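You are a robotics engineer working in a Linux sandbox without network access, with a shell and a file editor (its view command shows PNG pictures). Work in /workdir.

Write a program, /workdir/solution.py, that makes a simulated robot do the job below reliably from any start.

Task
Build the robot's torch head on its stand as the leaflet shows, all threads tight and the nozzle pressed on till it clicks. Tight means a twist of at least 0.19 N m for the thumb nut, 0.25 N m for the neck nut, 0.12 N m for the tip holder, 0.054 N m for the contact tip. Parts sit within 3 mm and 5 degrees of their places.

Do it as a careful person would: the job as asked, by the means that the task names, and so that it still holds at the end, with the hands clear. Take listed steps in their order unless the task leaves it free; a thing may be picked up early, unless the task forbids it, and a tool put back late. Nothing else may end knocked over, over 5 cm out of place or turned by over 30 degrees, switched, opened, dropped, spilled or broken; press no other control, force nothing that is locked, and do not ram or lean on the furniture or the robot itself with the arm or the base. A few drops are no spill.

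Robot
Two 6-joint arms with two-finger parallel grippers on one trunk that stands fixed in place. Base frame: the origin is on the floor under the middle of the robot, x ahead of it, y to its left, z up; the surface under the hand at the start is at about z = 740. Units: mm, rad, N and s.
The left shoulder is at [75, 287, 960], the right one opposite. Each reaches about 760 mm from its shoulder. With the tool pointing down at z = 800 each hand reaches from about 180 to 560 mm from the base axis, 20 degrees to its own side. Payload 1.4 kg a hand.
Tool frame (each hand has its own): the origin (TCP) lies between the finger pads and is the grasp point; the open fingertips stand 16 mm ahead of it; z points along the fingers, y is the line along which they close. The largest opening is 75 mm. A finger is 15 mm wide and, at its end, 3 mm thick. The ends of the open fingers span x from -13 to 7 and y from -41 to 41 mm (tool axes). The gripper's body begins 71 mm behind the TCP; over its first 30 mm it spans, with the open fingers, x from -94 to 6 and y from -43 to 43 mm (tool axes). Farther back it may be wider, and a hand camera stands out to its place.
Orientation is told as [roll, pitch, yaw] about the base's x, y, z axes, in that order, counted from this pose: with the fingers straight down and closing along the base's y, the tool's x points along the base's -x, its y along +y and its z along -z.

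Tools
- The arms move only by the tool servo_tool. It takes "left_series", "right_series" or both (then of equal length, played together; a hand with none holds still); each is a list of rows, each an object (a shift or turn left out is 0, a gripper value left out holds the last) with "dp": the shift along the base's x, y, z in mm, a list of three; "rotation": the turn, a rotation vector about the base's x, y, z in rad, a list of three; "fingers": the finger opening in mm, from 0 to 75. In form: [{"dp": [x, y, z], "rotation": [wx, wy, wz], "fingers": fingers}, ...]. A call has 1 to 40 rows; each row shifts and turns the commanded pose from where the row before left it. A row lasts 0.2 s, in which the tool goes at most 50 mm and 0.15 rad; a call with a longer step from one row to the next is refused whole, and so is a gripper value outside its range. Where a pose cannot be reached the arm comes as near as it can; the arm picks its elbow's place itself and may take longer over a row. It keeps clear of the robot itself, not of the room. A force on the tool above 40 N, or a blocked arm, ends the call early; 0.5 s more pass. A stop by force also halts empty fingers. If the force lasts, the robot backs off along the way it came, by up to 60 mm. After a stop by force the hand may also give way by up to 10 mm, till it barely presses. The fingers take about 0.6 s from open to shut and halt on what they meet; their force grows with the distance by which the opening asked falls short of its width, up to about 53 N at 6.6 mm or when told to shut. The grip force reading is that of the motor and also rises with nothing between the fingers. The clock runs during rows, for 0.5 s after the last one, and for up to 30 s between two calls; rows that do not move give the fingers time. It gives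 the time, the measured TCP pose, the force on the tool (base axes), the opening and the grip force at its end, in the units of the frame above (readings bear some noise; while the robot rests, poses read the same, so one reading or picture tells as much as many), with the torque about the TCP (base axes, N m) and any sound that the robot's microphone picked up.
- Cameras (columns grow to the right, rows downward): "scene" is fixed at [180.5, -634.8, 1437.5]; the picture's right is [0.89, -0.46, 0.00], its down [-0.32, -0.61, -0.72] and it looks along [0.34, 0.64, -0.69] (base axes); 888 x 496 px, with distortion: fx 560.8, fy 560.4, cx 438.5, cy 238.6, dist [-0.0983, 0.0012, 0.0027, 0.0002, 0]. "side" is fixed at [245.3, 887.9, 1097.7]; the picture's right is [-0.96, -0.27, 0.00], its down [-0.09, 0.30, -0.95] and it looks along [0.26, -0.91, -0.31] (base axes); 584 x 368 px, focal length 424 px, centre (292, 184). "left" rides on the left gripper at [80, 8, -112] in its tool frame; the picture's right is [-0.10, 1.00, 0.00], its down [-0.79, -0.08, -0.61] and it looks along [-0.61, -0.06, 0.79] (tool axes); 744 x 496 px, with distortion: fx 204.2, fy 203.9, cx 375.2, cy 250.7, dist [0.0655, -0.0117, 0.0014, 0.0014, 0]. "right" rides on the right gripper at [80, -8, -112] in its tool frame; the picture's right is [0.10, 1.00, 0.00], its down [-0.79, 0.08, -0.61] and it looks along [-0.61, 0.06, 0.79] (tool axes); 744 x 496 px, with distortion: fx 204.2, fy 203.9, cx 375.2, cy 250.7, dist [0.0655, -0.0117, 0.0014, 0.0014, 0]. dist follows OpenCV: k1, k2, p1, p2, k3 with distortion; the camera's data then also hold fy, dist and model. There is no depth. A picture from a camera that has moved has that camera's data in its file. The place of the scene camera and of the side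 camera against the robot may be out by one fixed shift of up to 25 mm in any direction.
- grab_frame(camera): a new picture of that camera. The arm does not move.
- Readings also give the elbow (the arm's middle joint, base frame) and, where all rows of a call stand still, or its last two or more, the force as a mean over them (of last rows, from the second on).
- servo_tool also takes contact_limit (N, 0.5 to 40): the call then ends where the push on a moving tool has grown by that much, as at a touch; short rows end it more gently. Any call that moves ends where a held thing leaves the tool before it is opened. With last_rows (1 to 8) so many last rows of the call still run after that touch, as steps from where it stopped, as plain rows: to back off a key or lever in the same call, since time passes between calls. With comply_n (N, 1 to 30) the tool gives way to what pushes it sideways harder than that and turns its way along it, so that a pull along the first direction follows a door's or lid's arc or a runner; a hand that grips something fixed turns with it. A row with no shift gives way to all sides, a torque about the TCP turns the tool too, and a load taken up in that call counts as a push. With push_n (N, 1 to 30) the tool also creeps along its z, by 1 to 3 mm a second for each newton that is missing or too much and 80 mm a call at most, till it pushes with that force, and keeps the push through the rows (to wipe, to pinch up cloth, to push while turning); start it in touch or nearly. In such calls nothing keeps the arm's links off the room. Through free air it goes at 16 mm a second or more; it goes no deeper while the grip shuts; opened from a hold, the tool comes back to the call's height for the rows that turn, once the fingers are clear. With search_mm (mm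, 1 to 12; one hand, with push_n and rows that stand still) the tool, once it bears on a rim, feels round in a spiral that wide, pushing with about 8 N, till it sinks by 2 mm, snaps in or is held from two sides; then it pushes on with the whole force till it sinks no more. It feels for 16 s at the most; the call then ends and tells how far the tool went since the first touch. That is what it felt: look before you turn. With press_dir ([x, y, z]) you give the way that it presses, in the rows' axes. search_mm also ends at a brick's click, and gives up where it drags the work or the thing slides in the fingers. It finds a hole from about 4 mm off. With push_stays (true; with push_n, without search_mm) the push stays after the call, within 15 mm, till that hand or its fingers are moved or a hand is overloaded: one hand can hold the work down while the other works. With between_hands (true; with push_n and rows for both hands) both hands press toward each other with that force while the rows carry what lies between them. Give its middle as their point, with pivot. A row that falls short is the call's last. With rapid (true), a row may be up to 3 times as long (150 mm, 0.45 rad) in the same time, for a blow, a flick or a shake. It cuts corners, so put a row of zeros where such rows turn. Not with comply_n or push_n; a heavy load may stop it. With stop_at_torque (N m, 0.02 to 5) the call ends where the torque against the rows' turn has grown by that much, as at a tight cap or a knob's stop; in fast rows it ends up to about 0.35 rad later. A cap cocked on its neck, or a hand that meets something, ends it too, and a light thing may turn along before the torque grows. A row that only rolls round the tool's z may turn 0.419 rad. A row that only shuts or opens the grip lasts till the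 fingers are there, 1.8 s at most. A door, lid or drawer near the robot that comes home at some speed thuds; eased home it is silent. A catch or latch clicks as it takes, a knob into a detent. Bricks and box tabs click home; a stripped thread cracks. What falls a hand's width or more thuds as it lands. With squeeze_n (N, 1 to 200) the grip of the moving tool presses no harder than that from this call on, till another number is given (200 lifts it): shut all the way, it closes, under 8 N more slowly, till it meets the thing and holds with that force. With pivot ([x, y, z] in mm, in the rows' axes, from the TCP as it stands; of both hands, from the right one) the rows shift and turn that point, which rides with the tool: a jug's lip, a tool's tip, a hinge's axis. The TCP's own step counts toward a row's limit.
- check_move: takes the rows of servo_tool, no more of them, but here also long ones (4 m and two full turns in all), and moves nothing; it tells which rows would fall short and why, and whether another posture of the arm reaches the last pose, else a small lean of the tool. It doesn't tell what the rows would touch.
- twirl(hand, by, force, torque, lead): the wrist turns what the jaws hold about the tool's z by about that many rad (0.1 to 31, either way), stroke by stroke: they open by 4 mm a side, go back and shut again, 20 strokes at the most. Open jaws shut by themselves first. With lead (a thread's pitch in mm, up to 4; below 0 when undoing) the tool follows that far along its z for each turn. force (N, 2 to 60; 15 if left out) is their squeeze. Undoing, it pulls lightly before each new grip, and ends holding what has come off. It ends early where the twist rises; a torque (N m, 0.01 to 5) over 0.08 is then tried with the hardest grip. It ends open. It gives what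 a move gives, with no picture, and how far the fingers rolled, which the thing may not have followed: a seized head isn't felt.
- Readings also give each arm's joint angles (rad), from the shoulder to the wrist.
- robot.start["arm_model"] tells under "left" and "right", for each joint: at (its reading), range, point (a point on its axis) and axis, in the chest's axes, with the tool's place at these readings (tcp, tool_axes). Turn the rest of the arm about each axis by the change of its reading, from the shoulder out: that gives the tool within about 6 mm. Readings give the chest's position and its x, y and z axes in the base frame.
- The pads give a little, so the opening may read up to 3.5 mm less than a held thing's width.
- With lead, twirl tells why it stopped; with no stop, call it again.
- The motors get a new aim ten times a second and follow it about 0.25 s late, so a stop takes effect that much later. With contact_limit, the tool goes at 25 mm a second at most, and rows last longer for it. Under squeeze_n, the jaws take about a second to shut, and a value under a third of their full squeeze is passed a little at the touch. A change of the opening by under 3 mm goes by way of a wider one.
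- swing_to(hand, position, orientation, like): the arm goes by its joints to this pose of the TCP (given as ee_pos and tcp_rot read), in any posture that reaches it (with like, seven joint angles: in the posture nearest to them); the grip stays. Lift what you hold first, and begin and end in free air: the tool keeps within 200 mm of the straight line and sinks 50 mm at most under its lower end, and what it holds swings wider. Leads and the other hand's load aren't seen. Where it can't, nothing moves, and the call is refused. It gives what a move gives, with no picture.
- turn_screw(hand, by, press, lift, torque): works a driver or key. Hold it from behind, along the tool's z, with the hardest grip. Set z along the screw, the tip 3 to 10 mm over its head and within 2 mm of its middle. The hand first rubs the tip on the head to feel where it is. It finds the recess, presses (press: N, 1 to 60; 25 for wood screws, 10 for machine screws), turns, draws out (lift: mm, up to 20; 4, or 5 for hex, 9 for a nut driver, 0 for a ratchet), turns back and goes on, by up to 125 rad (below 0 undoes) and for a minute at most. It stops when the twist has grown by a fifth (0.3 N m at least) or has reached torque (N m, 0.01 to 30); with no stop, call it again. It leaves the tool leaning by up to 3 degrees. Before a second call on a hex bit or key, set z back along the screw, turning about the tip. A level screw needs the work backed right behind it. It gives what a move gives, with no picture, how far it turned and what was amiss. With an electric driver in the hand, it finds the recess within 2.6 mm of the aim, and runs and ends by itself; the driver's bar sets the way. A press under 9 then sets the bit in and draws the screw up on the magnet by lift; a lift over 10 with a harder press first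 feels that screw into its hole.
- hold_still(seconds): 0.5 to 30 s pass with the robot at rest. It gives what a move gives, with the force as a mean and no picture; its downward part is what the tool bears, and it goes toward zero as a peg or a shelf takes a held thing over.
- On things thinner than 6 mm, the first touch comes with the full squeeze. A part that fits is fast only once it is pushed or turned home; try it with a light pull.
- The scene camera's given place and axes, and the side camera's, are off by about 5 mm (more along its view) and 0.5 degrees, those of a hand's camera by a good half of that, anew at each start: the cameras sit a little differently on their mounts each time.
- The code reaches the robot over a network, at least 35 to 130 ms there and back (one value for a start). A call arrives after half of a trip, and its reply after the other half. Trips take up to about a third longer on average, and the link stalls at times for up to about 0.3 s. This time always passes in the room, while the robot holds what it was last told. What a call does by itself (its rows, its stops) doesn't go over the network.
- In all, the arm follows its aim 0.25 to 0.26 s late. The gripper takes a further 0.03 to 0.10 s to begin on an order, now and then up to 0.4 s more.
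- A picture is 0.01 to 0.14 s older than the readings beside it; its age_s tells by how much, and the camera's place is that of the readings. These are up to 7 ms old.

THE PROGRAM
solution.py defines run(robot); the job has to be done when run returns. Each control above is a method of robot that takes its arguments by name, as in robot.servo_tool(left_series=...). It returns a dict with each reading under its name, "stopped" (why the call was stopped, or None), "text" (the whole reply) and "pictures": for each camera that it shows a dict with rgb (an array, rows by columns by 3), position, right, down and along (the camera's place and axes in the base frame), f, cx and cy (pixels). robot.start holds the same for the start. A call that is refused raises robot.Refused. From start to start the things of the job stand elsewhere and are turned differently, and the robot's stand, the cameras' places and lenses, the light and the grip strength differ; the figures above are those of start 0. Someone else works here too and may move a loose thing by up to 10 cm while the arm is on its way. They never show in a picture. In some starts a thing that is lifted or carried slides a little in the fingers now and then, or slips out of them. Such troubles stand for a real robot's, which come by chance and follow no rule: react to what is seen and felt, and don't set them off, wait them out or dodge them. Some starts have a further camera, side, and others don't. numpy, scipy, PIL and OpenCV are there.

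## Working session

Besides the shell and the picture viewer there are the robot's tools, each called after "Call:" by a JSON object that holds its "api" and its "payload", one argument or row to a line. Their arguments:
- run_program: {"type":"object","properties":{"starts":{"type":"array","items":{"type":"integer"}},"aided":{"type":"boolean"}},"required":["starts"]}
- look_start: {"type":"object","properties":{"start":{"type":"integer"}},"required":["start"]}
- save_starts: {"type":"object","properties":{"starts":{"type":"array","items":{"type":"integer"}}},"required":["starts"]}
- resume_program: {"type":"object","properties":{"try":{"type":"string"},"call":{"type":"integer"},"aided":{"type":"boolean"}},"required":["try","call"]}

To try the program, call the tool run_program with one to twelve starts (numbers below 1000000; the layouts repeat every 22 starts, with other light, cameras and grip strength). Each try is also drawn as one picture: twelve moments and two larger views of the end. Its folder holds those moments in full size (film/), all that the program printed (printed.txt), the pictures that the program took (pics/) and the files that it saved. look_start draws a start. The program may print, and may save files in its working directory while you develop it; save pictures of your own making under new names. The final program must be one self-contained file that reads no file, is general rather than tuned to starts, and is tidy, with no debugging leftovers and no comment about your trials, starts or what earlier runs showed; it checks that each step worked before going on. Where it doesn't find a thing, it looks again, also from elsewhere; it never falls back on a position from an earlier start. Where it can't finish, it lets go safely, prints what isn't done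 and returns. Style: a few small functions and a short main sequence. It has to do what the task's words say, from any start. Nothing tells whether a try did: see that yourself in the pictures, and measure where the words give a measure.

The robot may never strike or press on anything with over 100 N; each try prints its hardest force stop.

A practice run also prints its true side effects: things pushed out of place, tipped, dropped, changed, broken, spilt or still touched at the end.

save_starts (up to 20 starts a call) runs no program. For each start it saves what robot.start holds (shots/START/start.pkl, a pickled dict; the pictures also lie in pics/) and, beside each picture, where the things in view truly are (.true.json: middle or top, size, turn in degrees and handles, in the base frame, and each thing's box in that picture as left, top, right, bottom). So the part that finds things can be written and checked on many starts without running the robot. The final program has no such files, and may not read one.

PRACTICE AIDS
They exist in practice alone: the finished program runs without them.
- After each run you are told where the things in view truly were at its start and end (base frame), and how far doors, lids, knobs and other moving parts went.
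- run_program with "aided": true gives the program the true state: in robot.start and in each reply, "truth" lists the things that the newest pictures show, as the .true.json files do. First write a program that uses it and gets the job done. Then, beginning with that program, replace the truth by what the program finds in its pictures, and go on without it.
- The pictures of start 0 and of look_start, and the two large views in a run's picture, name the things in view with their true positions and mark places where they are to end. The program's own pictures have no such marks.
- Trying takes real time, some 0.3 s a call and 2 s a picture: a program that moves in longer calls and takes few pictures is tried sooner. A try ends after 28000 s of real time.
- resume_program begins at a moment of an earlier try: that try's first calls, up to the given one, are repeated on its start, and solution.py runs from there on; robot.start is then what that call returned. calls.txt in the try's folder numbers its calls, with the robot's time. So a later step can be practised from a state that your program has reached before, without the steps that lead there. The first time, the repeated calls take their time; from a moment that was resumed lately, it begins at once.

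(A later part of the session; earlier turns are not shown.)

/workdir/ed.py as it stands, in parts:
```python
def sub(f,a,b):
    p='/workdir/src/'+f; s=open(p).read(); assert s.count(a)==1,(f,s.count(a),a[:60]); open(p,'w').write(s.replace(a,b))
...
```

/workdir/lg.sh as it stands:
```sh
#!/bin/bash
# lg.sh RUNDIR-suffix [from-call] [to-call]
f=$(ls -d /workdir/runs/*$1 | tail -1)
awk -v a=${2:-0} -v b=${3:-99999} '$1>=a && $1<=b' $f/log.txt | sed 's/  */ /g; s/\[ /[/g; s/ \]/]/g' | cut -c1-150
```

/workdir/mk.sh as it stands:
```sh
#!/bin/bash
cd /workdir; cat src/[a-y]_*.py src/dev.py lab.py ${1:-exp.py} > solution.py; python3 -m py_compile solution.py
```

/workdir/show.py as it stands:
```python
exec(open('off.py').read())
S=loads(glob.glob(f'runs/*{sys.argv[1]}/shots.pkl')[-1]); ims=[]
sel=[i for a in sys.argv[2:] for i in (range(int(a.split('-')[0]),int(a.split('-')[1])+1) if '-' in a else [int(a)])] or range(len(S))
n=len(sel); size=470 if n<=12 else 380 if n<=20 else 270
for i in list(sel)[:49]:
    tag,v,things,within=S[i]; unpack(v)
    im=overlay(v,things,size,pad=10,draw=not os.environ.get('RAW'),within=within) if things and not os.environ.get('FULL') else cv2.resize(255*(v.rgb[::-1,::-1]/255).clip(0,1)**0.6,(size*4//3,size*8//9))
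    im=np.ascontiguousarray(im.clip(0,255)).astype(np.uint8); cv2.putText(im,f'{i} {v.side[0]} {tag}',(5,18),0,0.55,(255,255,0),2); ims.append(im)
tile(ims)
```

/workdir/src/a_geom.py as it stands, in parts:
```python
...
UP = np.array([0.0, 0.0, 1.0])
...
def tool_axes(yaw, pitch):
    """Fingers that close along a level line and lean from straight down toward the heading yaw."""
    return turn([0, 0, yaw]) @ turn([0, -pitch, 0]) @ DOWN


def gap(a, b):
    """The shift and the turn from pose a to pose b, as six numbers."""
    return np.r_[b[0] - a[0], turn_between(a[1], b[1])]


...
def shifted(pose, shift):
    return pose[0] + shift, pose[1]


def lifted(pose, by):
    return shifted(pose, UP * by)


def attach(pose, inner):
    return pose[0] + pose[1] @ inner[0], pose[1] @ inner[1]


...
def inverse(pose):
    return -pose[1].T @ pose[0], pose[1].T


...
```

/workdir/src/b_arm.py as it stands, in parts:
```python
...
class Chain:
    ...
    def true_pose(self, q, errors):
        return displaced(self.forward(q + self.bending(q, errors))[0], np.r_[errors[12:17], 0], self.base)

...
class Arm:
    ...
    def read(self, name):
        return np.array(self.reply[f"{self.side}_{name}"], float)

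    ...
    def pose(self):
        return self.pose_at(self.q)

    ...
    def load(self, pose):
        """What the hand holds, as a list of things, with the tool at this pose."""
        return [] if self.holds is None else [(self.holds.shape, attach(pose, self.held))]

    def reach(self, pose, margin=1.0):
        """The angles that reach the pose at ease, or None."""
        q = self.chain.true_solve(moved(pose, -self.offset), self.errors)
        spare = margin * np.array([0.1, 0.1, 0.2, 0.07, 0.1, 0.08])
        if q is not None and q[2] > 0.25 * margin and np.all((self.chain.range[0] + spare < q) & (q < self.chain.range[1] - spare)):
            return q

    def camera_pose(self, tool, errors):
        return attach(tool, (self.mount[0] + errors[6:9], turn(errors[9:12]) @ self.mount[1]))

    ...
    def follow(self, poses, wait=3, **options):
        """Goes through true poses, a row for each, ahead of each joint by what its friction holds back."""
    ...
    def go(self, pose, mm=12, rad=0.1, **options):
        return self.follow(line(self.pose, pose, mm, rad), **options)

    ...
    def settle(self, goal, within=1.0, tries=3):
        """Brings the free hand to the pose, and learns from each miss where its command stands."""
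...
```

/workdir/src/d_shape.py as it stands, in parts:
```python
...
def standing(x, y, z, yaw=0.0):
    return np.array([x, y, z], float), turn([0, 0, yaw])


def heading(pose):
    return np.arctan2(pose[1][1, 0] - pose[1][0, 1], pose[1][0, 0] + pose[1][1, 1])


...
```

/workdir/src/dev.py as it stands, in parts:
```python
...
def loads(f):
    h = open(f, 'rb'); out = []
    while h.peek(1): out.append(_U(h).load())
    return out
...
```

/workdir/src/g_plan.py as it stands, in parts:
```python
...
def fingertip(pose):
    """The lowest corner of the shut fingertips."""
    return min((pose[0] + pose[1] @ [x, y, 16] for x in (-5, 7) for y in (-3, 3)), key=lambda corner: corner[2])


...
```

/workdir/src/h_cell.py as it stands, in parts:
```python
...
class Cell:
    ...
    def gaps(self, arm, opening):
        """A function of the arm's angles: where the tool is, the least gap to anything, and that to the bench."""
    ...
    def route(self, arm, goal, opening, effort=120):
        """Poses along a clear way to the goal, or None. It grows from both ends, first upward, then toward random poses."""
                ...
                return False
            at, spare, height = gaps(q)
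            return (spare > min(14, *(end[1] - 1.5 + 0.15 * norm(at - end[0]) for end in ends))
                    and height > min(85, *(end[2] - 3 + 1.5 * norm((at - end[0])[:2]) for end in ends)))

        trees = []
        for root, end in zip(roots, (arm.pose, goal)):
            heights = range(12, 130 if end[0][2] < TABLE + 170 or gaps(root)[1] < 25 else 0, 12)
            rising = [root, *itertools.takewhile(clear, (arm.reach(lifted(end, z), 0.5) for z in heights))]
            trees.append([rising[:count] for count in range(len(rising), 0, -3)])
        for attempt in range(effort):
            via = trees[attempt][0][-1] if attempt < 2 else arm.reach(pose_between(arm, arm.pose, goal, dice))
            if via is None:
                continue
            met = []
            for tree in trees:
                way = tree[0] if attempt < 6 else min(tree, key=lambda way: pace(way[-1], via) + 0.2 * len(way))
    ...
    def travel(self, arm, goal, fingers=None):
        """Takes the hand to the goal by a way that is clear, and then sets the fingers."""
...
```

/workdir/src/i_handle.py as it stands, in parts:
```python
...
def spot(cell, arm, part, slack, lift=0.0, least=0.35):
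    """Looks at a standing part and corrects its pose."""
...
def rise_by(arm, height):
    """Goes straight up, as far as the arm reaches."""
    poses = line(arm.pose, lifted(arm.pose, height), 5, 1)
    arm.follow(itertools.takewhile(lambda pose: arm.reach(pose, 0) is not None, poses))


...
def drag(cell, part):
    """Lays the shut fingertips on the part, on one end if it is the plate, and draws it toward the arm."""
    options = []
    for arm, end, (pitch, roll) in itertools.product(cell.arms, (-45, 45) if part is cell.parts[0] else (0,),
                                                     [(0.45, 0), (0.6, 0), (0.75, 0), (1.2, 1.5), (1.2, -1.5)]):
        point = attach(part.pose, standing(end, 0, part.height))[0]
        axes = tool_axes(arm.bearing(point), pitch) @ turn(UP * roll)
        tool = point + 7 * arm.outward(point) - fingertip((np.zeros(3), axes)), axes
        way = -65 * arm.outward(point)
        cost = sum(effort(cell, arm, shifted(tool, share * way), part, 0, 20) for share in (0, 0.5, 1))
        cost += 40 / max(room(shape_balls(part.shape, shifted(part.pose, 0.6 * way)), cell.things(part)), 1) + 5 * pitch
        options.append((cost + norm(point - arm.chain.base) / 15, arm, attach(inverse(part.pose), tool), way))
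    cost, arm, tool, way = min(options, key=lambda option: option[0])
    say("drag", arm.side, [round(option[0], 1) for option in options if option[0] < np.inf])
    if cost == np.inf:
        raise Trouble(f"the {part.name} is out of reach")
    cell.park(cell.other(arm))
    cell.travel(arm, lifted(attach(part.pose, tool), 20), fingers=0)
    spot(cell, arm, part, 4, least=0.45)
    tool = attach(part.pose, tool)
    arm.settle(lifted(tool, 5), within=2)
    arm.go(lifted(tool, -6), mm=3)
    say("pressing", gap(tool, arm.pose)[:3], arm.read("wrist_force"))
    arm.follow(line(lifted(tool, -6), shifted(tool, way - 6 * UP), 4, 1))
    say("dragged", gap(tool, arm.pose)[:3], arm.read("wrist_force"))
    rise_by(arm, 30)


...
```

```bash
cd /workdir; cat > t38.py <<'E'
exec(open('off.py').read())
def say(*a): pass
def note(*a,**k): pass
C=load('runs/045_start75/st_0.pkl')['cell']; L,R=C.arms
S=loads('runs/045_start75/shots.pkl')
tag,v,things,w=S[20]
# left hand at the spot picture
tool=attach(v.pose,inverse(L.camera_pose(standing(0,0,0),L.errors)))
print('true tool',tool[0],'kin',L.chain.true_pose(v.q,L.errors)[0],'tip',fingertip(tool),'q',np.degrees(v.q), 'gap',gap(L.chain.true_pose(v.q,L.errors),tool))
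print('nut',things[0][1][0])
for i in (39,40): 
    tag,v,things,w=S[i]; print(i,v.side,np.degrees(v.q))
R.q=S[40][1].q; R.offset*=0
L.q=L.reach((np.array([230.0,530,990]),tool_axes(0.9,0.1)))
print('R',R.pose[0])
goal=np.array([230.0,-530,990]),tool_axes(-0.9,0.1)
R.q=R.reach(lifted(R.pose,40),0)
path=C.route(R,goal,75); g=C.gaps(R,75)
for i,p in enumerate(path):
    q=R.reach(p,0); print(i,p[0].round(),np.degrees(q).round(),np.round(g(q)[1:]))
print(C.leaflet.pose[0],heading(C.leaflet.pose))
E
python3 t38.py
```

```text
true tool [745.31 548.45 786.12] kin [743.54 549.88 786.97] tip [755.7  559.5  776.97] q [ 16.47  83.75  32.09  -7.11   3.91 -81.64] gap [ 1.77 -1.43 -0.85 -0.   -0.   -0.  ]
nut [750.54 566.97 740.  ]
39 right [23.39 44.6  45.73 50.   11.24 12.16]
40 right [ 8.53 52.58 24.99 89.22 12.12 46.82]
R [ 539.47 -230.4   929.04]Traceback (most recent call last):
  File "/workdir/t38.py", line 18, in <module>
    path=C.route(R,goal,75); g=C.gaps(R,75)
  File "/workdir/src/h_cell.py", line 66, in route
    ends = [gaps(q) for q in roots]
            ~~~~^^^
  File "/workdir/src/h_cell.py", line 54, in at
    pose, links = arm.pose_at(q), link_balls(arm, q)
                  ~~~~~~~~~~~^^^
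  File "/workdir/src/b_arm.py", line 95, in pose_at
    return moved(self.chain.true_pose(q, self.errors), self.offset)
                 ~~~~~~~~~~~~~~~~~~~~^^^^^^^^^^^^^^^^
  File "/workdir/src/b_arm.py", line 60, in true_pose
    return displaced(self.forward(q + self.bending(q, errors))[0], np.r_[errors[12:17], 0], self.base)
                                      ~~~~~~~~~~~~^^^^^^^^^^^
  File "/workdir/src/b_arm.py", line 54, in bending
    tool, places, axes = self.forward(q)
                         ~~~~~~~~~~~~^^^
  File "/workdir/src/b_arm.py", line 31, in forward
    slopes, swung = np.cumsum(q[1:4]), turn(UP * q[0])
                              ~^^^^^
TypeError: 'NoneType' object is not subscriptable
```

```bash
cd /workdir; grep -h "state" runs/044_*/log.txt | awk '{print $NF}' | sort -n | tail -3; free -m; nproc; cat ed.py
python3 - <<'E'
exec(open('ed.py').read())
sub('src/i_handle.py','arm.follow(itertools.takewhile(lambda pose: arm.reach(pose, 0) is not None, poses))','arm.follow(itertools.takewhile(lambda pose: arm.reach(pose, 0.7) is not None, poses))')
sub('src/h_cell.py','(arm.reach(lifted(end, z), 0.5) for z in heights)','(arm.reach(lifted(end, z), 0.7) for z in heights)')
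sub('src/i_handle.py','''    cell.travel(arm, lifted(attach(part.pose, tool), 20), fingers=0)
    spot(cell, arm, part, 4, least=0.45)
    tool = attach(part.pose, tool)
    arm.settle(lifted(tool, 5), within=2)
''','''    cell.travel(arm, shifted(attach(part.pose, tool), 50 * UP + way / 2), fingers=0)
    for height in (22, 5):
        spot(cell, arm, part, 4, least=0.42)
        arm.go(lifted(attach(part.pose, tool), height), mm=4)
    tool = attach(part.pose, tool)
''')
E
```

```text
258
258
258
               total        used        free      shared  buff/cache   available
Mem:            3987         356        3435          13         429        3630
Swap:              0           0           0
2
def sub(f,a,b):
    p='/workdir/src/'+f; s=open(p).read(); assert s.count(a)==1,(f,s.count(a),a[:60]); open(p,'w').write(s.replace(a,b))
def fn(f,name,new,indent=''):
    """replace a whole def"""
    import re
    p='/workdir/src/'+f; s=open(p).read(); m=re.search(r'^%sdef %s\(.*?(?=^\n*%s(?:def|class|@|#)|^\n+[A-Za-z#@]|\Z)'%(indent,name,indent),s,re.S|re.M); assert m,name
    open(p,'w').write(s[:m.start()]+new.strip('\n')+'\n'*bool(new)+s[m.end():])Traceback (most recent call last):
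  File "<stdin>", line 2, in <module>
  File "<string>", line 2, in sub
FileNotFoundError: [Errno 2] No such file or directory: '/workdir/src/src/i_handle.py'
```

```bash
cd /workdir; python3 - <<'E'
exec(open('ed.py').read())
sub('i_handle.py','arm.follow(itertools.takewhile(lambda pose: arm.reach(pose, 0) is not None, poses))','arm.follow(itertools.takewhile(lambda pose: arm.reach(pose, 0.7) is not None, poses))')
sub('h_cell.py','(arm.reach(lifted(end, z), 0.5) for z in heights)','(arm.reach(lifted(end, z), 0.7) for z in heights)')
sub('i_handle.py','''    cell.travel(arm, lifted(attach(part.pose, tool), 20), fingers=0)
    spot(cell, arm, part, 4, least=0.45)
    tool = attach(part.pose, tool)
    arm.settle(lifted(tool, 5), within=2)
''','''    cell.travel(arm, shifted(attach(part.pose, tool), 50 * UP + way / 2), fingers=0)
    for height in (22, 6):
        spot(cell, arm, part, 4, least=0.42)
        arm.go(lifted(attach(part.pose, tool), height), mm=4)
    tool = attach(part.pose, tool)
''')
E
timeout 500 python3 dry.py 9 14 20 13 & timeout 500 python3 dry.py 17 16 12 15; wait
```

```text
9 | 20 | 4014 | mb nut:inf | thumb nut: dragged
17 | 21 | 4053 |  plate:inf | insulating plate: dragged
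16 | 24 | 4048
14 | 29 | 4603 |  plate:inf | insulating plate: dragged
12 | 23 | 4800
20 | 23 | 3581 |  plate:inf | insulating plate: dragged | mb nut:inf | thumb nut: dragged
15 | 27 | 4050
13 | 27 | 4614
```

```bash
cd /workdir; ./mk.sh
```

```text
(no output)
```

Call:
{"api": "run_program", "payload": {
  "starts": [96,97,98,99,100,101,102,103,104,105,107,108]
}}

```text
start 96: the program ran to its end; ended at 2656 s after 1274 calls; force stops 0; side effects: none; picture: runs/046_start96/film.png
truly, at the start (base frame, mm): insulating plate middle [380.0, 104.0, 745.0], turned 41.0 degrees; torch body middle [625.0, 286.0, 766.0], turned 17.0 degrees; rubber boot middle [493.0, 351.0, 755.0], turned -94.0 degrees; torch neck middle [570.0, -155.0, 808.0], turned -90.0 degrees; wire liner middle [570.0, -215.0, 768.0], turned -90.0 degrees; insulator sleeve middle [495.0, -150.0, 747.0], turned 78.0 degrees; gas diffuser middle [520.0, 137.0, 746.0], turned 129.0 degrees; thumb nut middle [291.0, 269.0, 749.0], turned -125.0 degrees; thumb nut middle [573.0, 483.0, 749.0], turned -163.0 degrees; neck nut middle [705.0, -280.0, 749.0], turned 48.0 degrees; tip holder middle [472.0, -276.0, 758.0], turned 39.0 degrees; contact tip middle [570.0, -270.0, 791.0], turned -90.0 degrees; gas nozzle middle [372.0, -288.0, 777.0], turned 170.0 degrees
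truly, at the end (base frame, mm): insulating plate middle [491.0, 1.0, 773.0], turned 90.0 degrees; torch body middle [490.0, -1.0, 804.0], turned -90.0 degrees; rubber boot middle [491.0, -1.0, 801.0], turned -148.0 degrees; torch neck middle [490.0, 0.0, 856.0], turned -90.0 degrees; insulator sleeve middle [490.0, 0.0, 883.0], turned 92.0 degrees; gas diffuser middle [489.0, 0.0, 919.0], turned 108.0 degrees; thumb nut middle [490.0, -50.0, 795.0], turned -158.0 degrees; thumb nut middle [490.0, 50.0, 795.0], turned 111.0 degrees; neck nut middle [490.0, -1.0, 829.0], turned 27.0 degrees; tip holder middle [490.0, 0.0, 908.0], turned 65.0 degrees; contact tip middle [490.0, 0.0, 934.0], turned -63.0 degrees; gas nozzle middle [489.0, 0.0, 916.0], turned -159.0 degrees
NOT DONE []  1272  2732 state 13 calls 1272 cpu 150 MB 245

start 97: the program ran to its end; ended at 2006 s after 1330 calls; force stops 0; side effects: th nut1 is still touched; picture: runs/046_start97/film.png
truly, at the start (base frame, mm): insulating plate middle [396.0, 327.0, 745.0], turned -78.0 degrees; torch body middle [425.0, 550.0, 766.0], turned -118.0 degrees; rubber boot middle [618.0, 135.0, 755.0], turned 172.0 degrees; torch neck middle [570.0, -5.0, 808.0], turned -90.0 degrees; insulator sleeve middle [404.0, 1.0, 747.0], turned -108.0 degrees; gas diffuser middle [488.0, -261.0, 746.0], turned 110.0 degrees; thumb nut middle [550.0, 330.0, 749.0], turned 47.0 degrees; thumb nut middle [752.0, 565.0, 749.0], turned -175.0 degrees; neck nut middle [483.0, 294.0, 749.0], turned -139.0 degrees; tip holder middle [521.0, -12.0, 758.0], turned 161.0 degrees; contact tip middle [570.0, -120.0, 791.0], turned -90.0 degrees; gas nozzle middle [378.0, -182.0, 777.0], turned 0.0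 degrees
truly, at the end (base frame, mm): insulating plate middle [489.0, 150.0, 773.0], turned -90.0 degrees; torch body middle [491.0, 150.0, 804.0], turned -90.0 degrees; rubber boot middle [618.0, 135.0, 755.0], turned 172.0 degrees; torch neck middle [570.0, -5.0, 808.0], turned -90.0 degrees; wire liner middle [570.0, -65.0, 768.0], turned -90.0 degrees; insulator sleeve middle [404.0, 1.0, 747.0], turned -108.0 degrees; gas diffuser middle [488.0, -261.0, 746.0], turned 110.0 degrees; thumb nut middle [490.0, 200.0, 795.0], turned -25.0 degrees; thumb nut middle [401.0, 122.0, 821.0], turned 90.0 degrees; neck nut middle [483.0, 294.0, 749.0], turned -139.0 degrees; tip holder middle [521.0, -12.0, 758.0], turned 161.0 degrees; contact tip middle [570.0, -120.0, 791.0], turned -90.0 degrees; gas nozzle middle [378.0, -182.0, 777.0], turned 0.0 degrees; leaflet middle [790.0, 157.0, 873.0], turned -94.0 degrees
thumb nut: the thumb nut does not go on
thumb nut: the thumb nut does not go on
thumb nut: no place to set the thumb nut down
thumb nut: the thumb nut does not go on
thumb nut: no place to set the thumb nut down
thumb nut: the thumb nut does not go on
no place to set the thumb nut down
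NOT DONE ['thumb nut', 'rubber boot', 'torch neck', 'neck nut', 'wire liner', 'insulator sleeve', 'tip holder', 'gas diffuser', 'contact tip', 'gas nozzle']  1324  2074 state 4 calls 1324 cpu 192 MB 252

start 98: the program ran to its end; ended at 2603 s after 1211 calls; force stops 1, the hardest at 50 N; side effects: none; picture: runs/046_start98/film.png
truly, at the start (base frame, mm): insulating plate middle [328.0, 289.0, 745.0], turned 42.0 degrees; torch body middle [345.0, 1.0, 766.0], turned 54.0 degrees; rubber boot middle [582.0, 229.0, 755.0], turned -59.0 degrees; torch neck middle [570.0, -105.0, 808.0], turned -90.0 degrees; wire liner middle [570.0, -165.0, 768.0], turned -90.0 degrees; insulator sleeve middle [297.0, -284.0, 747.0], turned 132.0 degrees; gas diffuser middle [637.0, -259.0, 746.0], turned -12.0 degrees; thumb nut middle [520.0, 413.0, 749.0], turned 98.0 degrees; thumb nut middle [509.0, 271.0, 749.0], turned -59.0 degrees; neck nut middle [497.0, -181.0, 749.0], turned -137.0 degrees; tip holder middle [573.0, 59.0, 758.0], turned -46.0 degrees; contact tip middle [570.0, -220.0, 791.0], turned -90.0 degrees; gas nozzle middle [518.0, -413.0, 777.0], turned 172.0 degrees
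truly, at the end (base frame, mm): insulating plate middle [490.0, 49.0, 773.0], turned -90.0 degrees; torch body middle [490.0, 50.0, 804.0], turned 89.0 degrees; rubber boot middle [491.0, 50.0, 801.0], turned -85.0 degrees; torch neck middle [490.0, 50.0, 856.0], turned -91.0 degrees; insulator sleeve middle [491.0, 50.0, 883.0], turned 172.0 degrees; thumb nut middle [490.0, 0.0, 795.0], turned -2.0 degrees; thumb nut middle [490.0, 100.0, 795.0], turned -129.0 degrees; neck nut middle [490.0, 50.0, 829.0], turned -136.0 degrees; tip holder middle [490.0, 50.0, 908.0], turned -28.0 degrees; contact tip middle [490.0, 50.0, 934.0], turned -52.0 degrees; gas nozzle middle [490.0, 50.0, 916.0], turned -132.0 degrees
neck nut: the left arm did not get through: stopped in row 19 (left hand): the force on the tool passed its limit at 50 N (the readings are from after the stop); the commanded pose is now the measured one
NOT DONE []  1209  2621 state 13 calls 1209 cpu 153 MB 249

start 99: the program ran to its end; ended at 1519 s after 610 calls; force stops 0; side effects: none; picture: runs/046_start99/film.png
truly, at the start (base frame, mm): insulating plate middle [453.0, 340.0, 745.0], turned -53.0 degrees; torch body middle [608.0, 281.0, 766.0], turned 100.0 degrees; rubber boot middle [514.0, 207.0, 755.0], turned -91.0 degrees; torch neck middle [570.0, -105.0, 808.0], turned -90.0 degrees; wire liner middle [570.0, -165.0, 768.0], turned -90.0 degrees; insulator sleeve middle [451.0, -233.0, 747.0], turned -20.0 degrees; gas diffuser middle [408.0, 130.0, 746.0], turned 158.0 degrees; thumb nut middle [566.0, 453.0, 749.0], turned -15.0 degrees; thumb nut middle [446.0, 225.0, 749.0], turned 147.0 degrees; neck nut middle [334.0, -141.0, 749.0], turned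 -100.0 degrees; tip holder middle [452.0, -82.0, 758.0], turned 126.0 degrees; contact tip middle [570.0, -220.0, 791.0], turned -90.0 degrees; gas nozzle middle [637.0, -245.0, 777.0], turned 31.0 degrees
truly, at the end (base frame, mm): insulating plate middle [490.0, 50.0, 773.0], turned -89.0 degrees; torch body middle [490.0, 49.0, 804.0], turned 90.0 degrees; rubber boot middle [514.0, 207.0, 755.0], turned -91.0 degrees; torch neck middle [570.0, -105.0, 808.0], turned -90.0 degrees; insulator sleeve middle [451.0, -233.0, 747.0], turned -20.0 degrees; gas diffuser middle [408.0, 130.0, 746.0], turned 158.0 degrees; thumb nut middle [490.0, 0.0, 801.0], turned 146.0 degrees; thumb nut middle [490.0, 100.0, 795.0], turned 77.0 degrees; neck nut middle [334.0, -141.0, 749.0], turned -100.0 degrees; tip holder middle [452.0, -82.0, 758.0], turned 126.0 degrees; contact tip middle [570.0, -220.0, 791.0], turned -90.0 degrees; gas nozzle middle [637.0, -245.0, 777.0], turned 31.0 degrees
thumb nut: the thumb nut is not on the torch
thumb nut: the right arm did not get through: out of reach
thumb nut: the thumb nut is out of reach
thumb nut: the thumb nut is out of reach
thumb nut: the thumb nut is out of reach
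thumb nut: the thumb nut is out of reach
NOT DONE ['thumb nut', 'rubber boot', 'torch neck', 'neck nut', 'wire liner', 'insulator sleeve', 'tip holder', 'gas diffuser', 'contact tip', 'gas nozzle']   609  1239 state 4 calls 609 cpu 139 MB 252

start 100: the program ran to its end; ended at 2647 s after 1230 calls; force stops 0; side effects: none; picture: runs/046_start100/film.png
truly, at the start (base frame, mm): insulating plate middle [470.0, 226.0, 745.0], turned 132.0 degrees; torch body middle [273.0, 275.0, 766.0], turned 122.0 degrees; rubber boot middle [373.0, 370.0, 755.0], turned -173.0 degrees; torch neck middle [570.0, -105.0, 808.0], turned -90.0 degrees; wire liner middle [570.0, -165.0, 768.0], turned -90.0 degrees; insulator sleeve middle [341.0, -231.0, 747.0], turned -126.0 degrees; gas diffuser middle [377.0, 148.0, 746.0], turned -61.0 degrees; thumb nut middle [533.0, 365.0, 749.0], turned -127.0 degrees; thumb nut middle [305.0, 123.0, 749.0], turned 173.0 degrees; neck nut middle [454.0, -97.0, 749.0], turned 172.0 degrees; tip holder middle [566.0, -332.0, 758.0], turned -97.0 degrees; contact tip middle [570.0, -220.0, 791.0], turned -90.0 degrees; gas nozzle middle [410.0, -370.0, 777.0], turned 93.0 degrees
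truly, at the end (base frame, mm): insulating plate middle [490.0, 49.0, 773.0], turned 90.0 degrees; torch body middle [490.0, 49.0, 804.0], turned 90.0 degrees; rubber boot middle [490.0, 49.0, 801.0], turned 141.0 degrees; torch neck middle [490.0, 49.0, 856.0], turned -88.0 degrees; insulator sleeve middle [491.0, 49.0, 883.0], turned -87.0 degrees; gas diffuser middle [490.0, 49.0, 919.0], turned -55.0 degrees; thumb nut middle [490.0, 0.0, 795.0], turned 132.0 degrees; thumb nut middle [490.0, 100.0, 795.0], turned 158.0 degrees; neck nut middle [490.0, 49.0, 829.0], turned 175.0 degrees; tip holder middle [490.0, 49.0, 908.0], turned -57.0 degrees; contact tip middle [490.0, 49.0, 934.0], turned -55.0 degrees; gas nozzle middle [490.0, 49.0, 917.0], turned 149.0 degrees
NOT DONE []  1228  2674 state 13 calls 1228 cpu 147 MB 247

start 101: the program ran to its end; ended at 3716 s after 1955 calls; force stops 0; side effects: none; picture: runs/046_start101/film.png
truly, at the start (base frame, mm): insulating plate middle [526.0, 328.0, 745.0], turned 84.0 degrees; torch body middle [317.0, 423.0, 766.0], turned -114.0 degrees; rubber boot middle [410.0, 278.0, 755.0], turned 37.0 degrees; torch neck middle [570.0, -105.0, 808.0], turned -90.0 degrees; wire liner middle [570.0, -165.0, 768.0], turned -90.0 degrees; insulator sleeve middle [326.0, -257.0, 747.0], turned 90.0 degrees; gas diffuser middle [609.0, -269.0, 746.0], turned 149.0 degrees; thumb nut middle [631.0, 309.0, 749.0], turned -39.0 degrees; thumb nut middle [418.0, 405.0, 749.0], turned -49.0 degrees; neck nut middle [421.0, -89.0, 749.0], turned -78.0 degrees; tip holder middle [377.0, 84.0, 758.0], turned -86.0 degrees; contact tip middle [570.0, -220.0, 791.0], turned -90.0 degrees;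 gas nozzle middle [535.0, -282.0, 777.0], turned -107.0 degrees
truly, at the end (base frame, mm): insulating plate middle [490.0, 50.0, 773.0], turned -90.0 degrees; torch body middle [491.0, 50.0, 804.0], turned -90.0 degrees; rubber boot middle [491.0, 50.0, 801.0], turned 10.0 degrees; torch neck middle [491.0, 51.0, 856.0], turned -90.0 degrees; insulator sleeve middle [491.0, 51.0, 883.0], turned -180.0 degrees; thumb nut middle [490.0, 0.0, 795.0], turned -143.0 degrees; thumb nut middle [490.0, 100.0, 795.0], turned -136.0 degrees; neck nut middle [491.0, 50.0, 829.0], turned -88.0 degrees; tip holder middle [491.0, 51.0, 908.0], turned -100.0 degrees; contact tip middle [491.0, 51.0, 934.0], turned -53.0 degrees; gas nozzle middle [491.0, 51.0, 917.0], turned -101.0 degrees
torch body: the torch body has left the fingers
neck nut: the neck nut does not go on
neck nut: the neck nut does not go on
neck nut: the right arm did not get through: out of reach
insulator sleeve: the insulator sleeve has left the fingers
insulator sleeve: the right arm did not get through: out of reach
NOT DONE []  1953  3941 state 13 calls 1953 cpu 266 MB 258

start 102: the program ran to its end; ended at 2444 s after 1088 calls; force stops 4, the hardest at 52 N; side effects: none; picture: runs/046_start102/film.png
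truly, at the start (base frame, mm): insulating plate middle [658.0, 340.0, 745.0], turned 104.0 degrees; torch body middle [484.0, 278.0, 766.0], turned -164.0 degrees; rubber boot middle [498.0, 472.0, 755.0], turned 24.0 degrees; torch neck middle [570.0, -105.0, 808.0], turned -90.0 degrees; wire liner middle [570.0, -165.0, 768.0], turned -90.0 degrees; insulator sleeve middle [622.0, 48.0, 747.0], turned 92.0 degrees; gas diffuser middle [444.0, -107.0, 746.0], turned -172.0 degrees; thumb nut middle [524.0, 186.0, 749.0], turned 108.0 degrees; thumb nut middle [622.0, 235.0, 749.0], turned -96.0 degrees; neck nut middle [368.0, 99.0, 749.0], turned 143.0 degrees; tip holder middle [388.0, -235.0, 758.0], turned -180.0 degrees; contact tip middle [570.0, -220.0, 791.0], turned -90.0 degrees; gas nozzle middle [482.0, -373.0, 777.0], turned -110.0 degrees
truly, at the end (base frame, mm): insulating plate middle [490.0, 50.0, 773.0], turned 90.0 degrees; torch body middle [490.0, 51.0, 804.0], turned 90.0 degrees; rubber boot middle [498.0, 472.0, 755.0], turned 24.0 degrees; torch neck middle [570.0, -105.0, 808.0], turned -90.0 degrees; wire liner middle [570.0, -165.0, 768.0], turned -90.0 degrees; insulator sleeve middle [622.0, 48.0, 747.0], turned 92.0 degrees; gas diffuser middle [444.0, -107.0, 746.0], turned -172.0 degrees; thumb nut middle [490.0, 100.0, 795.0], turned 59.0 degrees; thumb nut middle [490.0, 0.0, 795.0], turned 116.0 degrees; neck nut middle [368.0, 99.0, 749.0], turned 143.0 degrees; tip holder middle [388.0, -235.0, 758.0], turned -180.0 degrees; contact tip middle [570.0, -220.0, 791.0], turned -90.0 degrees; gas nozzle middle [482.0, -373.0, 777.0], turned -110.0 degrees
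thumb nut: the thumb nut does not turn down
thumb nut: the thumb nut does not turn down
thumb nut: the thumb nut is not on the torch
thumb nut: the thumb nut does not turn down
thumb nut: the thumb nut does not turn down
thumb nut: the thumb nut does not turn down
NOT DONE ['thumb nut', 'rubber boot', 'torch neck', 'neck nut', 'wire liner', 'insulator sleeve', 'tip holder', 'gas diffuser', 'contact tip', 'gas nozzle']  1086  2081 state 4 calls 1086 cpu 182 MB 258

start 103: the program ran to its end; ended at 2680 s after 1288 calls; force stops 0; side effects: none; picture: runs/046_start103/film.png
truly, at the start (base frame, mm): insulating plate middle [488.0, 122.0, 745.0], turned 170.0 degrees; torch body middle [370.0, 371.0, 766.0], turned 20.0 degrees; rubber boot middle [493.0, 290.0, 755.0], turned -162.0 degrees; torch neck middle [570.0, -205.0, 808.0], turned -90.0 degrees; wire liner middle [570.0, -265.0, 768.0], turned -90.0 degrees; insulator sleeve middle [578.0, -76.0, 747.0], turned -116.0 degrees; gas diffuser middle [417.0, -65.0, 746.0], turned -104.0 degrees; thumb nut middle [631.0, 88.0, 749.0], turned 113.0 degrees; thumb nut middle [598.0, 188.0, 749.0], turned -12.0 degrees; neck nut middle [351.0, 109.0, 749.0], turned 74.0 degrees; tip holder middle [438.0, -451.0, 758.0], turned 48.0 degrees; contact tip middle [570.0, -320.0, 791.0], turned -90.0 degrees; gas nozzle middle [634.0, -157.0, 777.0], turned 1.0 degrees
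truly, at the end (base frame, mm): insulating plate middle [490.0, -51.0, 773.0], turned 90.0 degrees; torch body middle [490.0, -51.0, 804.0], turned -91.0 degrees; rubber boot middle [491.0, -51.0, 801.0], turned 158.0 degrees; torch neck middle [490.0, -51.0, 856.0], turned -90.0 degrees; insulator sleeve middle [491.0, -50.0, 883.0], turned -154.0 degrees; gas diffuser middle [490.0, -51.0, 919.0], turned -70.0 degrees; thumb nut middle [490.0, -100.0, 795.0], turned 30.0 degrees; thumb nut middle [490.0, 0.0, 795.0], turned -63.0 degrees; neck nut middle [490.0, -51.0, 829.0], turned 32.0 degrees; tip holder middle [490.0, -51.0, 908.0], turned 81.0 degrees; gas nozzle middle [490.0, -52.0, 916.0], turned 15.0 degrees
gas nozzle: the gas nozzle is not on the torch
NOT DONE []  1286  2816 state 13 calls 1286 cpu 163 MB 256

start 104: the program ran to its end; ended at 1425 s after 537 calls; force stops 0; side effects: none; picture: runs/046_start104/film.png
truly, at the start (base frame, mm): insulating plate middle [429.0, 226.0, 745.0], turned -87.0 degrees; torch body middle [618.0, 66.0, 766.0], turned 141.0 degrees; rubber boot middle [510.0, 433.0, 755.0], turned -27.0 degrees; torch neck middle [570.0, -205.0, 808.0], turned -90.0 degrees; wire liner middle [570.0, -265.0, 768.0], turned -90.0 degrees; insulator sleeve middle [395.0, -155.0, 747.0], turned 56.0 degrees; gas diffuser middle [571.0, -63.0, 746.0], turned 98.0 degrees; thumb nut middle [753.0, 214.0, 749.0], turned -18.0 degrees; thumb nut middle [624.0, 351.0, 749.0], turned 79.0 degrees; neck nut middle [393.0, 42.0, 749.0], turned -117.0 degrees; tip holder middle [408.0, -234.0, 758.0], turned 163.0 degrees; contact tip middle [570.0, -320.0, 791.0], turned -90.0 degrees; gas nozzle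 middle [317.0, -77.0, 777.0], turned 124.0 degrees
truly, at the end (base frame, mm): insulating plate middle [490.0, -49.0, 773.0], turned -90.0 degrees; torch body middle [491.0, -51.0, 804.0], turned 90.0 degrees; rubber boot middle [510.0, 433.0, 755.0], turned -27.0 degrees; torch neck middle [570.0, -205.0, 808.0], turned -90.0 degrees; wire liner middle [570.0, -265.0, 768.0], turned -90.0 degrees; insulator sleeve middle [395.0, -155.0, 747.0], turned 56.0 degrees; gas diffuser middle [571.0, -63.0, 746.0], turned 98.0 degrees; thumb nut middle [737.0, 216.0, 752.0], turned -91.0 degrees; thumb nut middle [490.0, 0.0, 801.0], turned 86.0 degrees; neck nut middle [393.0, 42.0, 749.0], turned -117.0 degrees; tip holder middle [408.0, -234.0, 758.0], turned 163.0 degrees; contact tip middle [570.0, -320.0, 791.0], turned -90.0 degrees; gas nozzle middle [317.0, -77.0, 777.0], turned 124.0 degrees
thumb nut: the thumb nut is not where it was
thumb nut: the thumb nut is not where it was
thumb nut: the thumb nut is out of reach
thumb nut: the thumb nut is not on the torch
thumb nut: the thumb nut is not on the torch
thumb nut: the thumb nut is not on the torch
NOT DONE ['thumb nut', 'thumb nut', 'rubber boot', 'torch neck', 'neck nut', 'wire liner', 'insulator sleeve', 'tip holder', 'gas diffuser', 'contact tip', 'gas nozzle']   535  1138 state 3 calls 535 cpu 150 MB 249

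start 105: the program ran to its end; ended at 2539 s after 1155 calls; force stops 0; side effects: none; picture: runs/046_start105/film.png
truly, at the start (base frame, mm): insulating plate middle [629.0, 333.0, 745.0], turned 96.0 degrees; torch body middle [462.0, 560.0, 766.0], turned -104.0 degrees; rubber boot middle [682.0, 502.0, 755.0], turned 158.0 degrees; torch neck middle [570.0, -5.0, 808.0], turned -90.0 degrees; wire liner middle [570.0, -65.0, 768.0], turned -90.0 degrees; insulator sleeve middle [435.0, -98.0, 747.0], turned 168.0 degrees; gas diffuser middle [409.0, 155.0, 746.0], turned -54.0 degrees; thumb nut middle [324.0, 395.0, 749.0], turned 166.0 degrees; thumb nut middle [354.0, 202.0, 749.0], turned 5.0 degrees; neck nut middle [387.0, 99.0, 749.0], turned -127.0 degrees; tip holder middle [626.0, 97.0, 758.0], turned 77.0 degrees; contact tip middle [570.0, -120.0, 791.0], turned -90.0 degrees; gas nozzle middle [423.0, -214.0, 777.0], turned -121.0 degrees
truly, at the end (base frame, mm): insulating plate middle [490.0, 149.0, 773.0], turned 90.0 degrees; torch body middle [491.0, 151.0, 804.0], turned -90.0 degrees; rubber boot middle [491.0, 150.0, 801.0], turned 95.0 degrees; torch neck middle [490.0, 151.0, 856.0], turned -90.0 degrees; insulator sleeve middle [491.0, 151.0, 883.0], turned -167.0 degrees; gas diffuser middle [491.0, 151.0, 919.0], turned -63.0 degrees; thumb nut middle [490.0, 200.0, 795.0], turned 63.0 degrees; thumb nut middle [490.0, 100.0, 795.0], turned -28.0 degrees; neck nut middle [491.0, 151.0, 829.0], turned -105.0 degrees; tip holder middle [490.0, 151.0, 908.0], turned 100.0 degrees; contact tip middle [490.0, 151.0, 934.0], turned -73.0 degrees; gas nozzle middle [491.0, 151.0, 916.0], turned -82.0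 degrees
NOT DONE []  1153  2636 state 13 calls 1153 cpu 160 MB 249

start 107: the program ran to its end; ended at 2797 s after 1372 calls; force stops 0; side effects: none; picture: runs/046_start107/film.png
truly, at the start (base frame, mm): insulating plate middle [662.0, 500.0, 745.0], turned 0.0 degrees; torch body middle [262.0, 385.0, 766.0], turned -91.0 degrees; rubber boot middle [533.0, 256.0, 755.0], turned 141.0 degrees; torch neck middle [570.0, -105.0, 808.0], turned -90.0 degrees; wire liner middle [570.0, -165.0, 768.0], turned -90.0 degrees; insulator sleeve middle [577.0, -302.0, 747.0], turned 25.0 degrees; gas diffuser middle [398.0, 9.0, 746.0], turned -58.0 degrees; thumb nut middle [250.0, 285.0, 749.0], turned 17.0 degrees; thumb nut middle [607.0, 140.0, 749.0], turned 45.0 degrees; neck nut middle [364.0, 139.0, 749.0], turned 111.0 degrees; tip holder middle [516.0, 188.0, 758.0], turned 98.0 degrees; contact tip middle [570.0, -220.0, 791.0], turned -90.0 degrees; gas nozzle middle [468.0, -197.0, 777.0], turned -80.0 degrees
truly, at the end (base frame, mm): insulating plate middle [490.0, 49.0, 773.0], turned -90.0 degrees; torch body middle [490.0, 49.0, 804.0], turned -90.0 degrees; rubber boot middle [490.0, 49.0, 801.0], turned 129.0 degrees; torch neck middle [490.0, 50.0, 856.0], turned -90.0 degrees; insulator sleeve middle [490.0, 50.0, 883.0], turned 47.0 degrees; gas diffuser middle [489.0, 49.0, 919.0], turned -45.0 degrees; thumb nut middle [490.0, 100.0, 795.0], turned -7.0 degrees; thumb nut middle [490.0, 0.0, 795.0], turned -40.0 degrees; neck nut middle [490.0, 49.0, 829.0], turned 94.0 degrees; tip holder middle [490.0, 50.0, 908.0], turned 62.0 degrees; contact tip middle [490.0, 50.0, 934.0], turned -51.0 degrees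; gas nozzle middle [491.0, 48.0, 917.0], turned -60.0 degrees
gas nozzle: the gas nozzle is 3 mm from its place
NOT DONE []  1370  3014 state 13 calls 1370 cpu 175 MB 245

start 108: the program ran to its end; ended at 2728 s after 1284 calls; force stops 0; side effects: none; picture: runs/046_start108/film.png
truly, at the start (base frame, mm): insulating plate middle [618.0, 204.0, 745.0], turned -91.0 degrees; torch body middle [445.0, 325.0, 766.0], turned -137.0 degrees; rubber boot middle [532.0, 514.0, 755.0], turned 26.0 degrees; torch neck middle [570.0, -5.0, 808.0], turned -90.0 degrees; wire liner middle [570.0, -65.0, 768.0], turned -90.0 degrees; insulator sleeve middle [558.0, 91.0, 747.0], turned 24.0 degrees; gas diffuser middle [419.0, -16.0, 746.0], turned -157.0 degrees; thumb nut middle [713.0, 337.0, 749.0], turned -136.0 degrees; thumb nut middle [467.0, 593.0, 749.0], turned -29.0 degrees; neck nut middle [451.0, -141.0, 749.0], turned -133.0 degrees; tip holder middle [396.0, 144.0, 758.0], turned -7.0 degrees; contact tip middle [570.0, -120.0, 791.0], turned -90.0 degrees; gas nozzle middle [383.0, -75.0, 777.0], turned -39.0 degrees
truly, at the end (base frame, mm): insulating plate middle [490.0, 150.0, 773.0], turned -90.0 degrees; torch body middle [491.0, 150.0, 804.0], turned -90.0 degrees; rubber boot middle [491.0, 150.0, 801.0], turned -35.0 degrees; torch neck middle [491.0, 150.0, 856.0], turned -89.0 degrees; wire liner middle [490.0, 151.0, 886.0], turned -72.0 degrees; insulator sleeve middle [490.0, 151.0, 883.0], turned -21.0 degrees; gas diffuser middle [491.0, 150.0, 919.0], turned -99.0 degrees; thumb nut middle [490.0, 100.0, 795.0], turned -134.0 degrees; thumb nut middle [490.0, 200.0, 795.0], turned -134.0 degrees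; neck nut middle [491.0, 150.0, 829.0], turned -112.0 degrees; contact tip middle [491.0, 150.0, 934.0], turned -48.0 degrees; gas nozzle middle [489.0, 151.0, 916.0], turned -14.0 degrees
insulating plate: the insulating plate has left the fingers
NOT DONE []  1282  2739 state 13 calls 1282 cpu 185 MB 252
```

```bash
cd /workdir; ./lg.sh start99 | grep -v -e confirm -e " sink " | awk '/PART thumb/{n++} n>=2' | head -90
```

```text
 282 612 PART thumb nut
 282 612 plan thumb nut left 2.03 0.29 0.45
 286 620 #71 spot 0.64 [0.03 0.17 0.] [0. 0. 0.] [(0.76,)]
 289 623 #72 spot 0.62 [0.05 0.16 0.] [0. 0. 0.] [(0.7,)]
 293 625 at grasp [-0.53 0.38 -0.39]
 294 625 opening 22.9 54.9
 295 626 #73 spot 0.58 [-0.12 0.37 0.] [0. 0. 0.] [(0.69,)]
 301 651 watcher [422.39 -154.54 807.36] worker -1.1
 303 654 #74 gauge 0.61 [0.11 -0.16 0.64] [-0. -1. 0.] [(0.78, [0.0, -0.1, 0.2], 0.56), (0.78, [0.3, -0.6, -0.4], 0.68)]
 303 654 gauged e [-2.5 1.3 31.3] [-1. -0.1 1.9] cmd [2.5 -2. -2.2] F [-0.5 0.2 1.1] 22.9
 308 660 #76 gauge 0.59 [0.11 -0.04 -0.07] [0. -0.1 -0.] [(0.78, [0.3, -0.1, 0.3], 0.53), (0.0,)]
 308 660 gauged e [-0.7 1.8 6.1] [0.2 0.3 1.4] cmd [3. -1.5 -1.5] F [-4.5 3.1 -0.1] 22.9
 311 664 #78 gauge 0.59 [-0.29 -0.02 -0.12] [-0. -0.1 0.] [(0.77, [0.6, -0.1, 0.5], 0.52), (0.0,)]
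 311 664 gauged e [-0.8 0.3 1.7] [-0.1 -0.1 1.3] cmd [3.4 -1.8 -0.4] F [1.7 -0.6 1.] 22.9
 323 675 #80 gauge 0.61 [0.37 -0.12 -0.26] [0. 0. -0.] [(0.78, [0.3, 0.2, -0.0], 0.56), (0.0,)]
 323 675 blocked e [-0.4 -0.1 0.6] [-0.2 0.1 2.1] cmd [-0.1 0.3 -1.8] F [3.1 -1.4 4.4] 22.9
 329 690 screw right 0.65 0.9 2.2
 335 705 #82 spot 0.68 [0. 0. -0.18] [0. 0. 0.] [(0.82,)]
 340 709 #83 measure 0.67 [0. 0. 8.29] [0. 0. 0.] [(0.83, [-0.1, -0.2, -0.5], 0.66)]
 345 715 stroke 2.2 22.5 29.4 0.08 [-0.9 -3.2 -0.5] 2.18
 348 719 #84 measure 0.67 [0. 0. 7.93] [0. 0. 0.] [(0.83, [-0.1, -0.2, -0.5], 0.64)]
 353 726 stroke 2.2 22.4 32.7 0.1 [-0.5 -3.1 -0.9] 2.17
 356 729 #85 measure 0.67 [0. 0. 7.52] [0. 0. 0.] [(0.83, [-0.1, -0.2, -0.5], 0.64)]
 361 736 stroke 2.2 22.8 30.3 0.09 [-0.2 -3.4 0.5] 2.17
 364 740 #86 measure 0.67 [0. 0. 7.14] [0. 0. 0.] [(0.83, [-0.1, -0.2, -0.5], 0.64)]
 369 746 stroke 2.2 0.0 1.5 0.05 [-8. -4.1 12.9] 2.19
 372 752 #87 measure 0.65 [0. 0. 6.94] [0. 0. 0.] [(0.77, [-0.2, -0.0, -0.3], 0.65)]
 377 759 stroke 2.2 0.0 29.5 0.0 [-9.9 -2.8 20.8] 2.17
 380 766 #88 measure 0.62 [0. 0. 6.79] [0. 0. 0.] [(0.66, [-0.2, -0.4, -0.9], 0.63)]
 385 775 stroke 2.2 0.0 42.0 0.03 [-12.4 -2.6 27.4] 2.16
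 388 783 #89 measure 0.6 [0. 0. 6.35] [0. 0. 0.] [(0.46, [-0.7, -1.4, -3.2], 0.59)]
 393 791 stroke 2.2 0.0 40.5 0.06 [-12.3 -2.2 27.1] 2.16
 396 798 #90 measure 0.4 [0. 0. 7.96] [0. 0. 0.] [(0.25, [-2.7, 0.6, -2.7], 0.45)]
 396 798 TROUBLE the thumb nut is not on the torch
 431 863 !! ["right hand out of reach, approached as far as the arm can: row 5 (row 5: the arm can't take that pose from thi"]
 431 863 TROUBLE the right arm did not get through: out of reach
 474 943 #91 survey 0 [0. 0. 0.] [0. 0. 0.] [(0.92,), (0.9,)]
 474 944 plan thumb nut None inf None None
 474 944 plan thumb nut None inf None None
 474 944 plan thumb nut None inf None None
 474 944 plan thumb nut None inf None None
 474 945 plan thumb nut None inf None None
 474 945 plan thumb nut None inf None None
 474 945 plan thumb nut None inf None None
 474 946 plan thumb nut None inf None None
 474 946 plan thumb nut None inf None None
 474 946 plan thumb nut None inf None None
 474 946 plan thumb nut None inf None None
 474 947 plan thumb nut None inf None None
 474 947 plan thumb nut None inf None None
 474 947 plan thumb nut None inf None None
 474 948 plan thumb nut None inf None None
 474 948 drag left []
 474 948 TROUBLE the thumb nut is out of reach
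 519 1034 #109 survey 0 [0. 0. 0.] [0. 0. 0.] [(0.92,), (0.9,)]
 519 1035 plan thumb nut None inf None None
 519 1035 plan thumb nut None inf None None
 519 1035 plan thumb nut None inf None None
 519 1036 plan thumb nut None inf None None
 519 1036 plan thumb nut None inf None None
 519 1036 plan thumb nut None inf None None
 519 1036 plan thumb nut None inf None None
 519 1037 plan thumb nut None inf None None
 519 1037 plan thumb nut None inf None None
 519 1037 plan thumb nut None inf None None
 519 1038 plan thumb nut None inf None None
 519 1038 plan thumb nut None inf None None
 519 1039 plan thumb nut None inf None None
 519 1039 plan thumb nut None inf None None
 519 1039 plan thumb nut None inf None None
 519 1039 drag left []
 519 1039 TROUBLE the thumb nut is out of reach
 564 1131 #128 survey 0 [0. 0. 0.] [0. 0. 0.] [(0.87,), (0.92,)]
 564 1131 plan thumb nut None inf None None
 564 1132 plan thumb nut None inf None None
 564 1132 plan thumb nut None inf None None
 564 1132 plan thumb nut None inf None None
 564 1132 plan thumb nut None inf None None
 564 1133 plan thumb nut None inf None None
 564 1133 plan thumb nut None inf None None
 564 1133 plan thumb nut None inf None None
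 564 1134 plan thumb nut None inf None None
 564 1134 plan thumb nut None inf None None
 564 1134 plan thumb nut None inf None None
 564 1135 plan thumb nut None inf None None
 564 1135 plan thumb nut None inf None None
 564 1135 plan thumb nut None inf None None
 564 1136 plan thumb nut None inf None None
 564 1136 drag left []
 564 1136 TROUBLE the thumb nut is out of reach
```

```bash
cd /workdir; FULL=1 python3 show.py 046_start99 85-90; awk '$1>=360 && $1<=398' runs/046_start99/calls.txt | tr '\n' ';'
```

```text
360 795.8 s servo_tool;361 799.8 s servo_tool;362 800.8 s servo_tool;363 803.5 s servo_tool;364 803.6 s grab_frame;365 806.6 s servo_tool;366 808.0 s servo_tool;367 809.6 s servo_tool;368 811.5 s servo_tool;369 815.9 s servo_tool;370 821.4 s servo_tool;371 824.2 s servo_tool;372 824.3 s grab_frame;373 827.4 s servo_tool;374 829.0 s servo_tool;375 830.3 s servo_tool;376 831.3 s servo_tool;377 835.5 s servo_tool;378 841.0 s servo_tool;379 844.0 s servo_tool;380 844.1 s grab_frame;381 847.2 s servo_tool;382 848.6 s servo_tool;383 850.0 s servo_tool;384 850.9 s servo_tool;385 855.1 s servo_tool;386 860.8 s servo_tool;387 863.7 s servo_tool;388 863.8 s grab_frame;389 866.9 s servo_tool;390 868.3 s servo_tool;391 869.6 s servo_tool;392 870.6 s servo_tool;393 874.8 s servo_tool;394 880.3 s servo_tool;395 883.3 s servo_tool;396 883.4 s grab_frame;397 884.9 s servo_tool;398 885.9 s servo_tool;
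```

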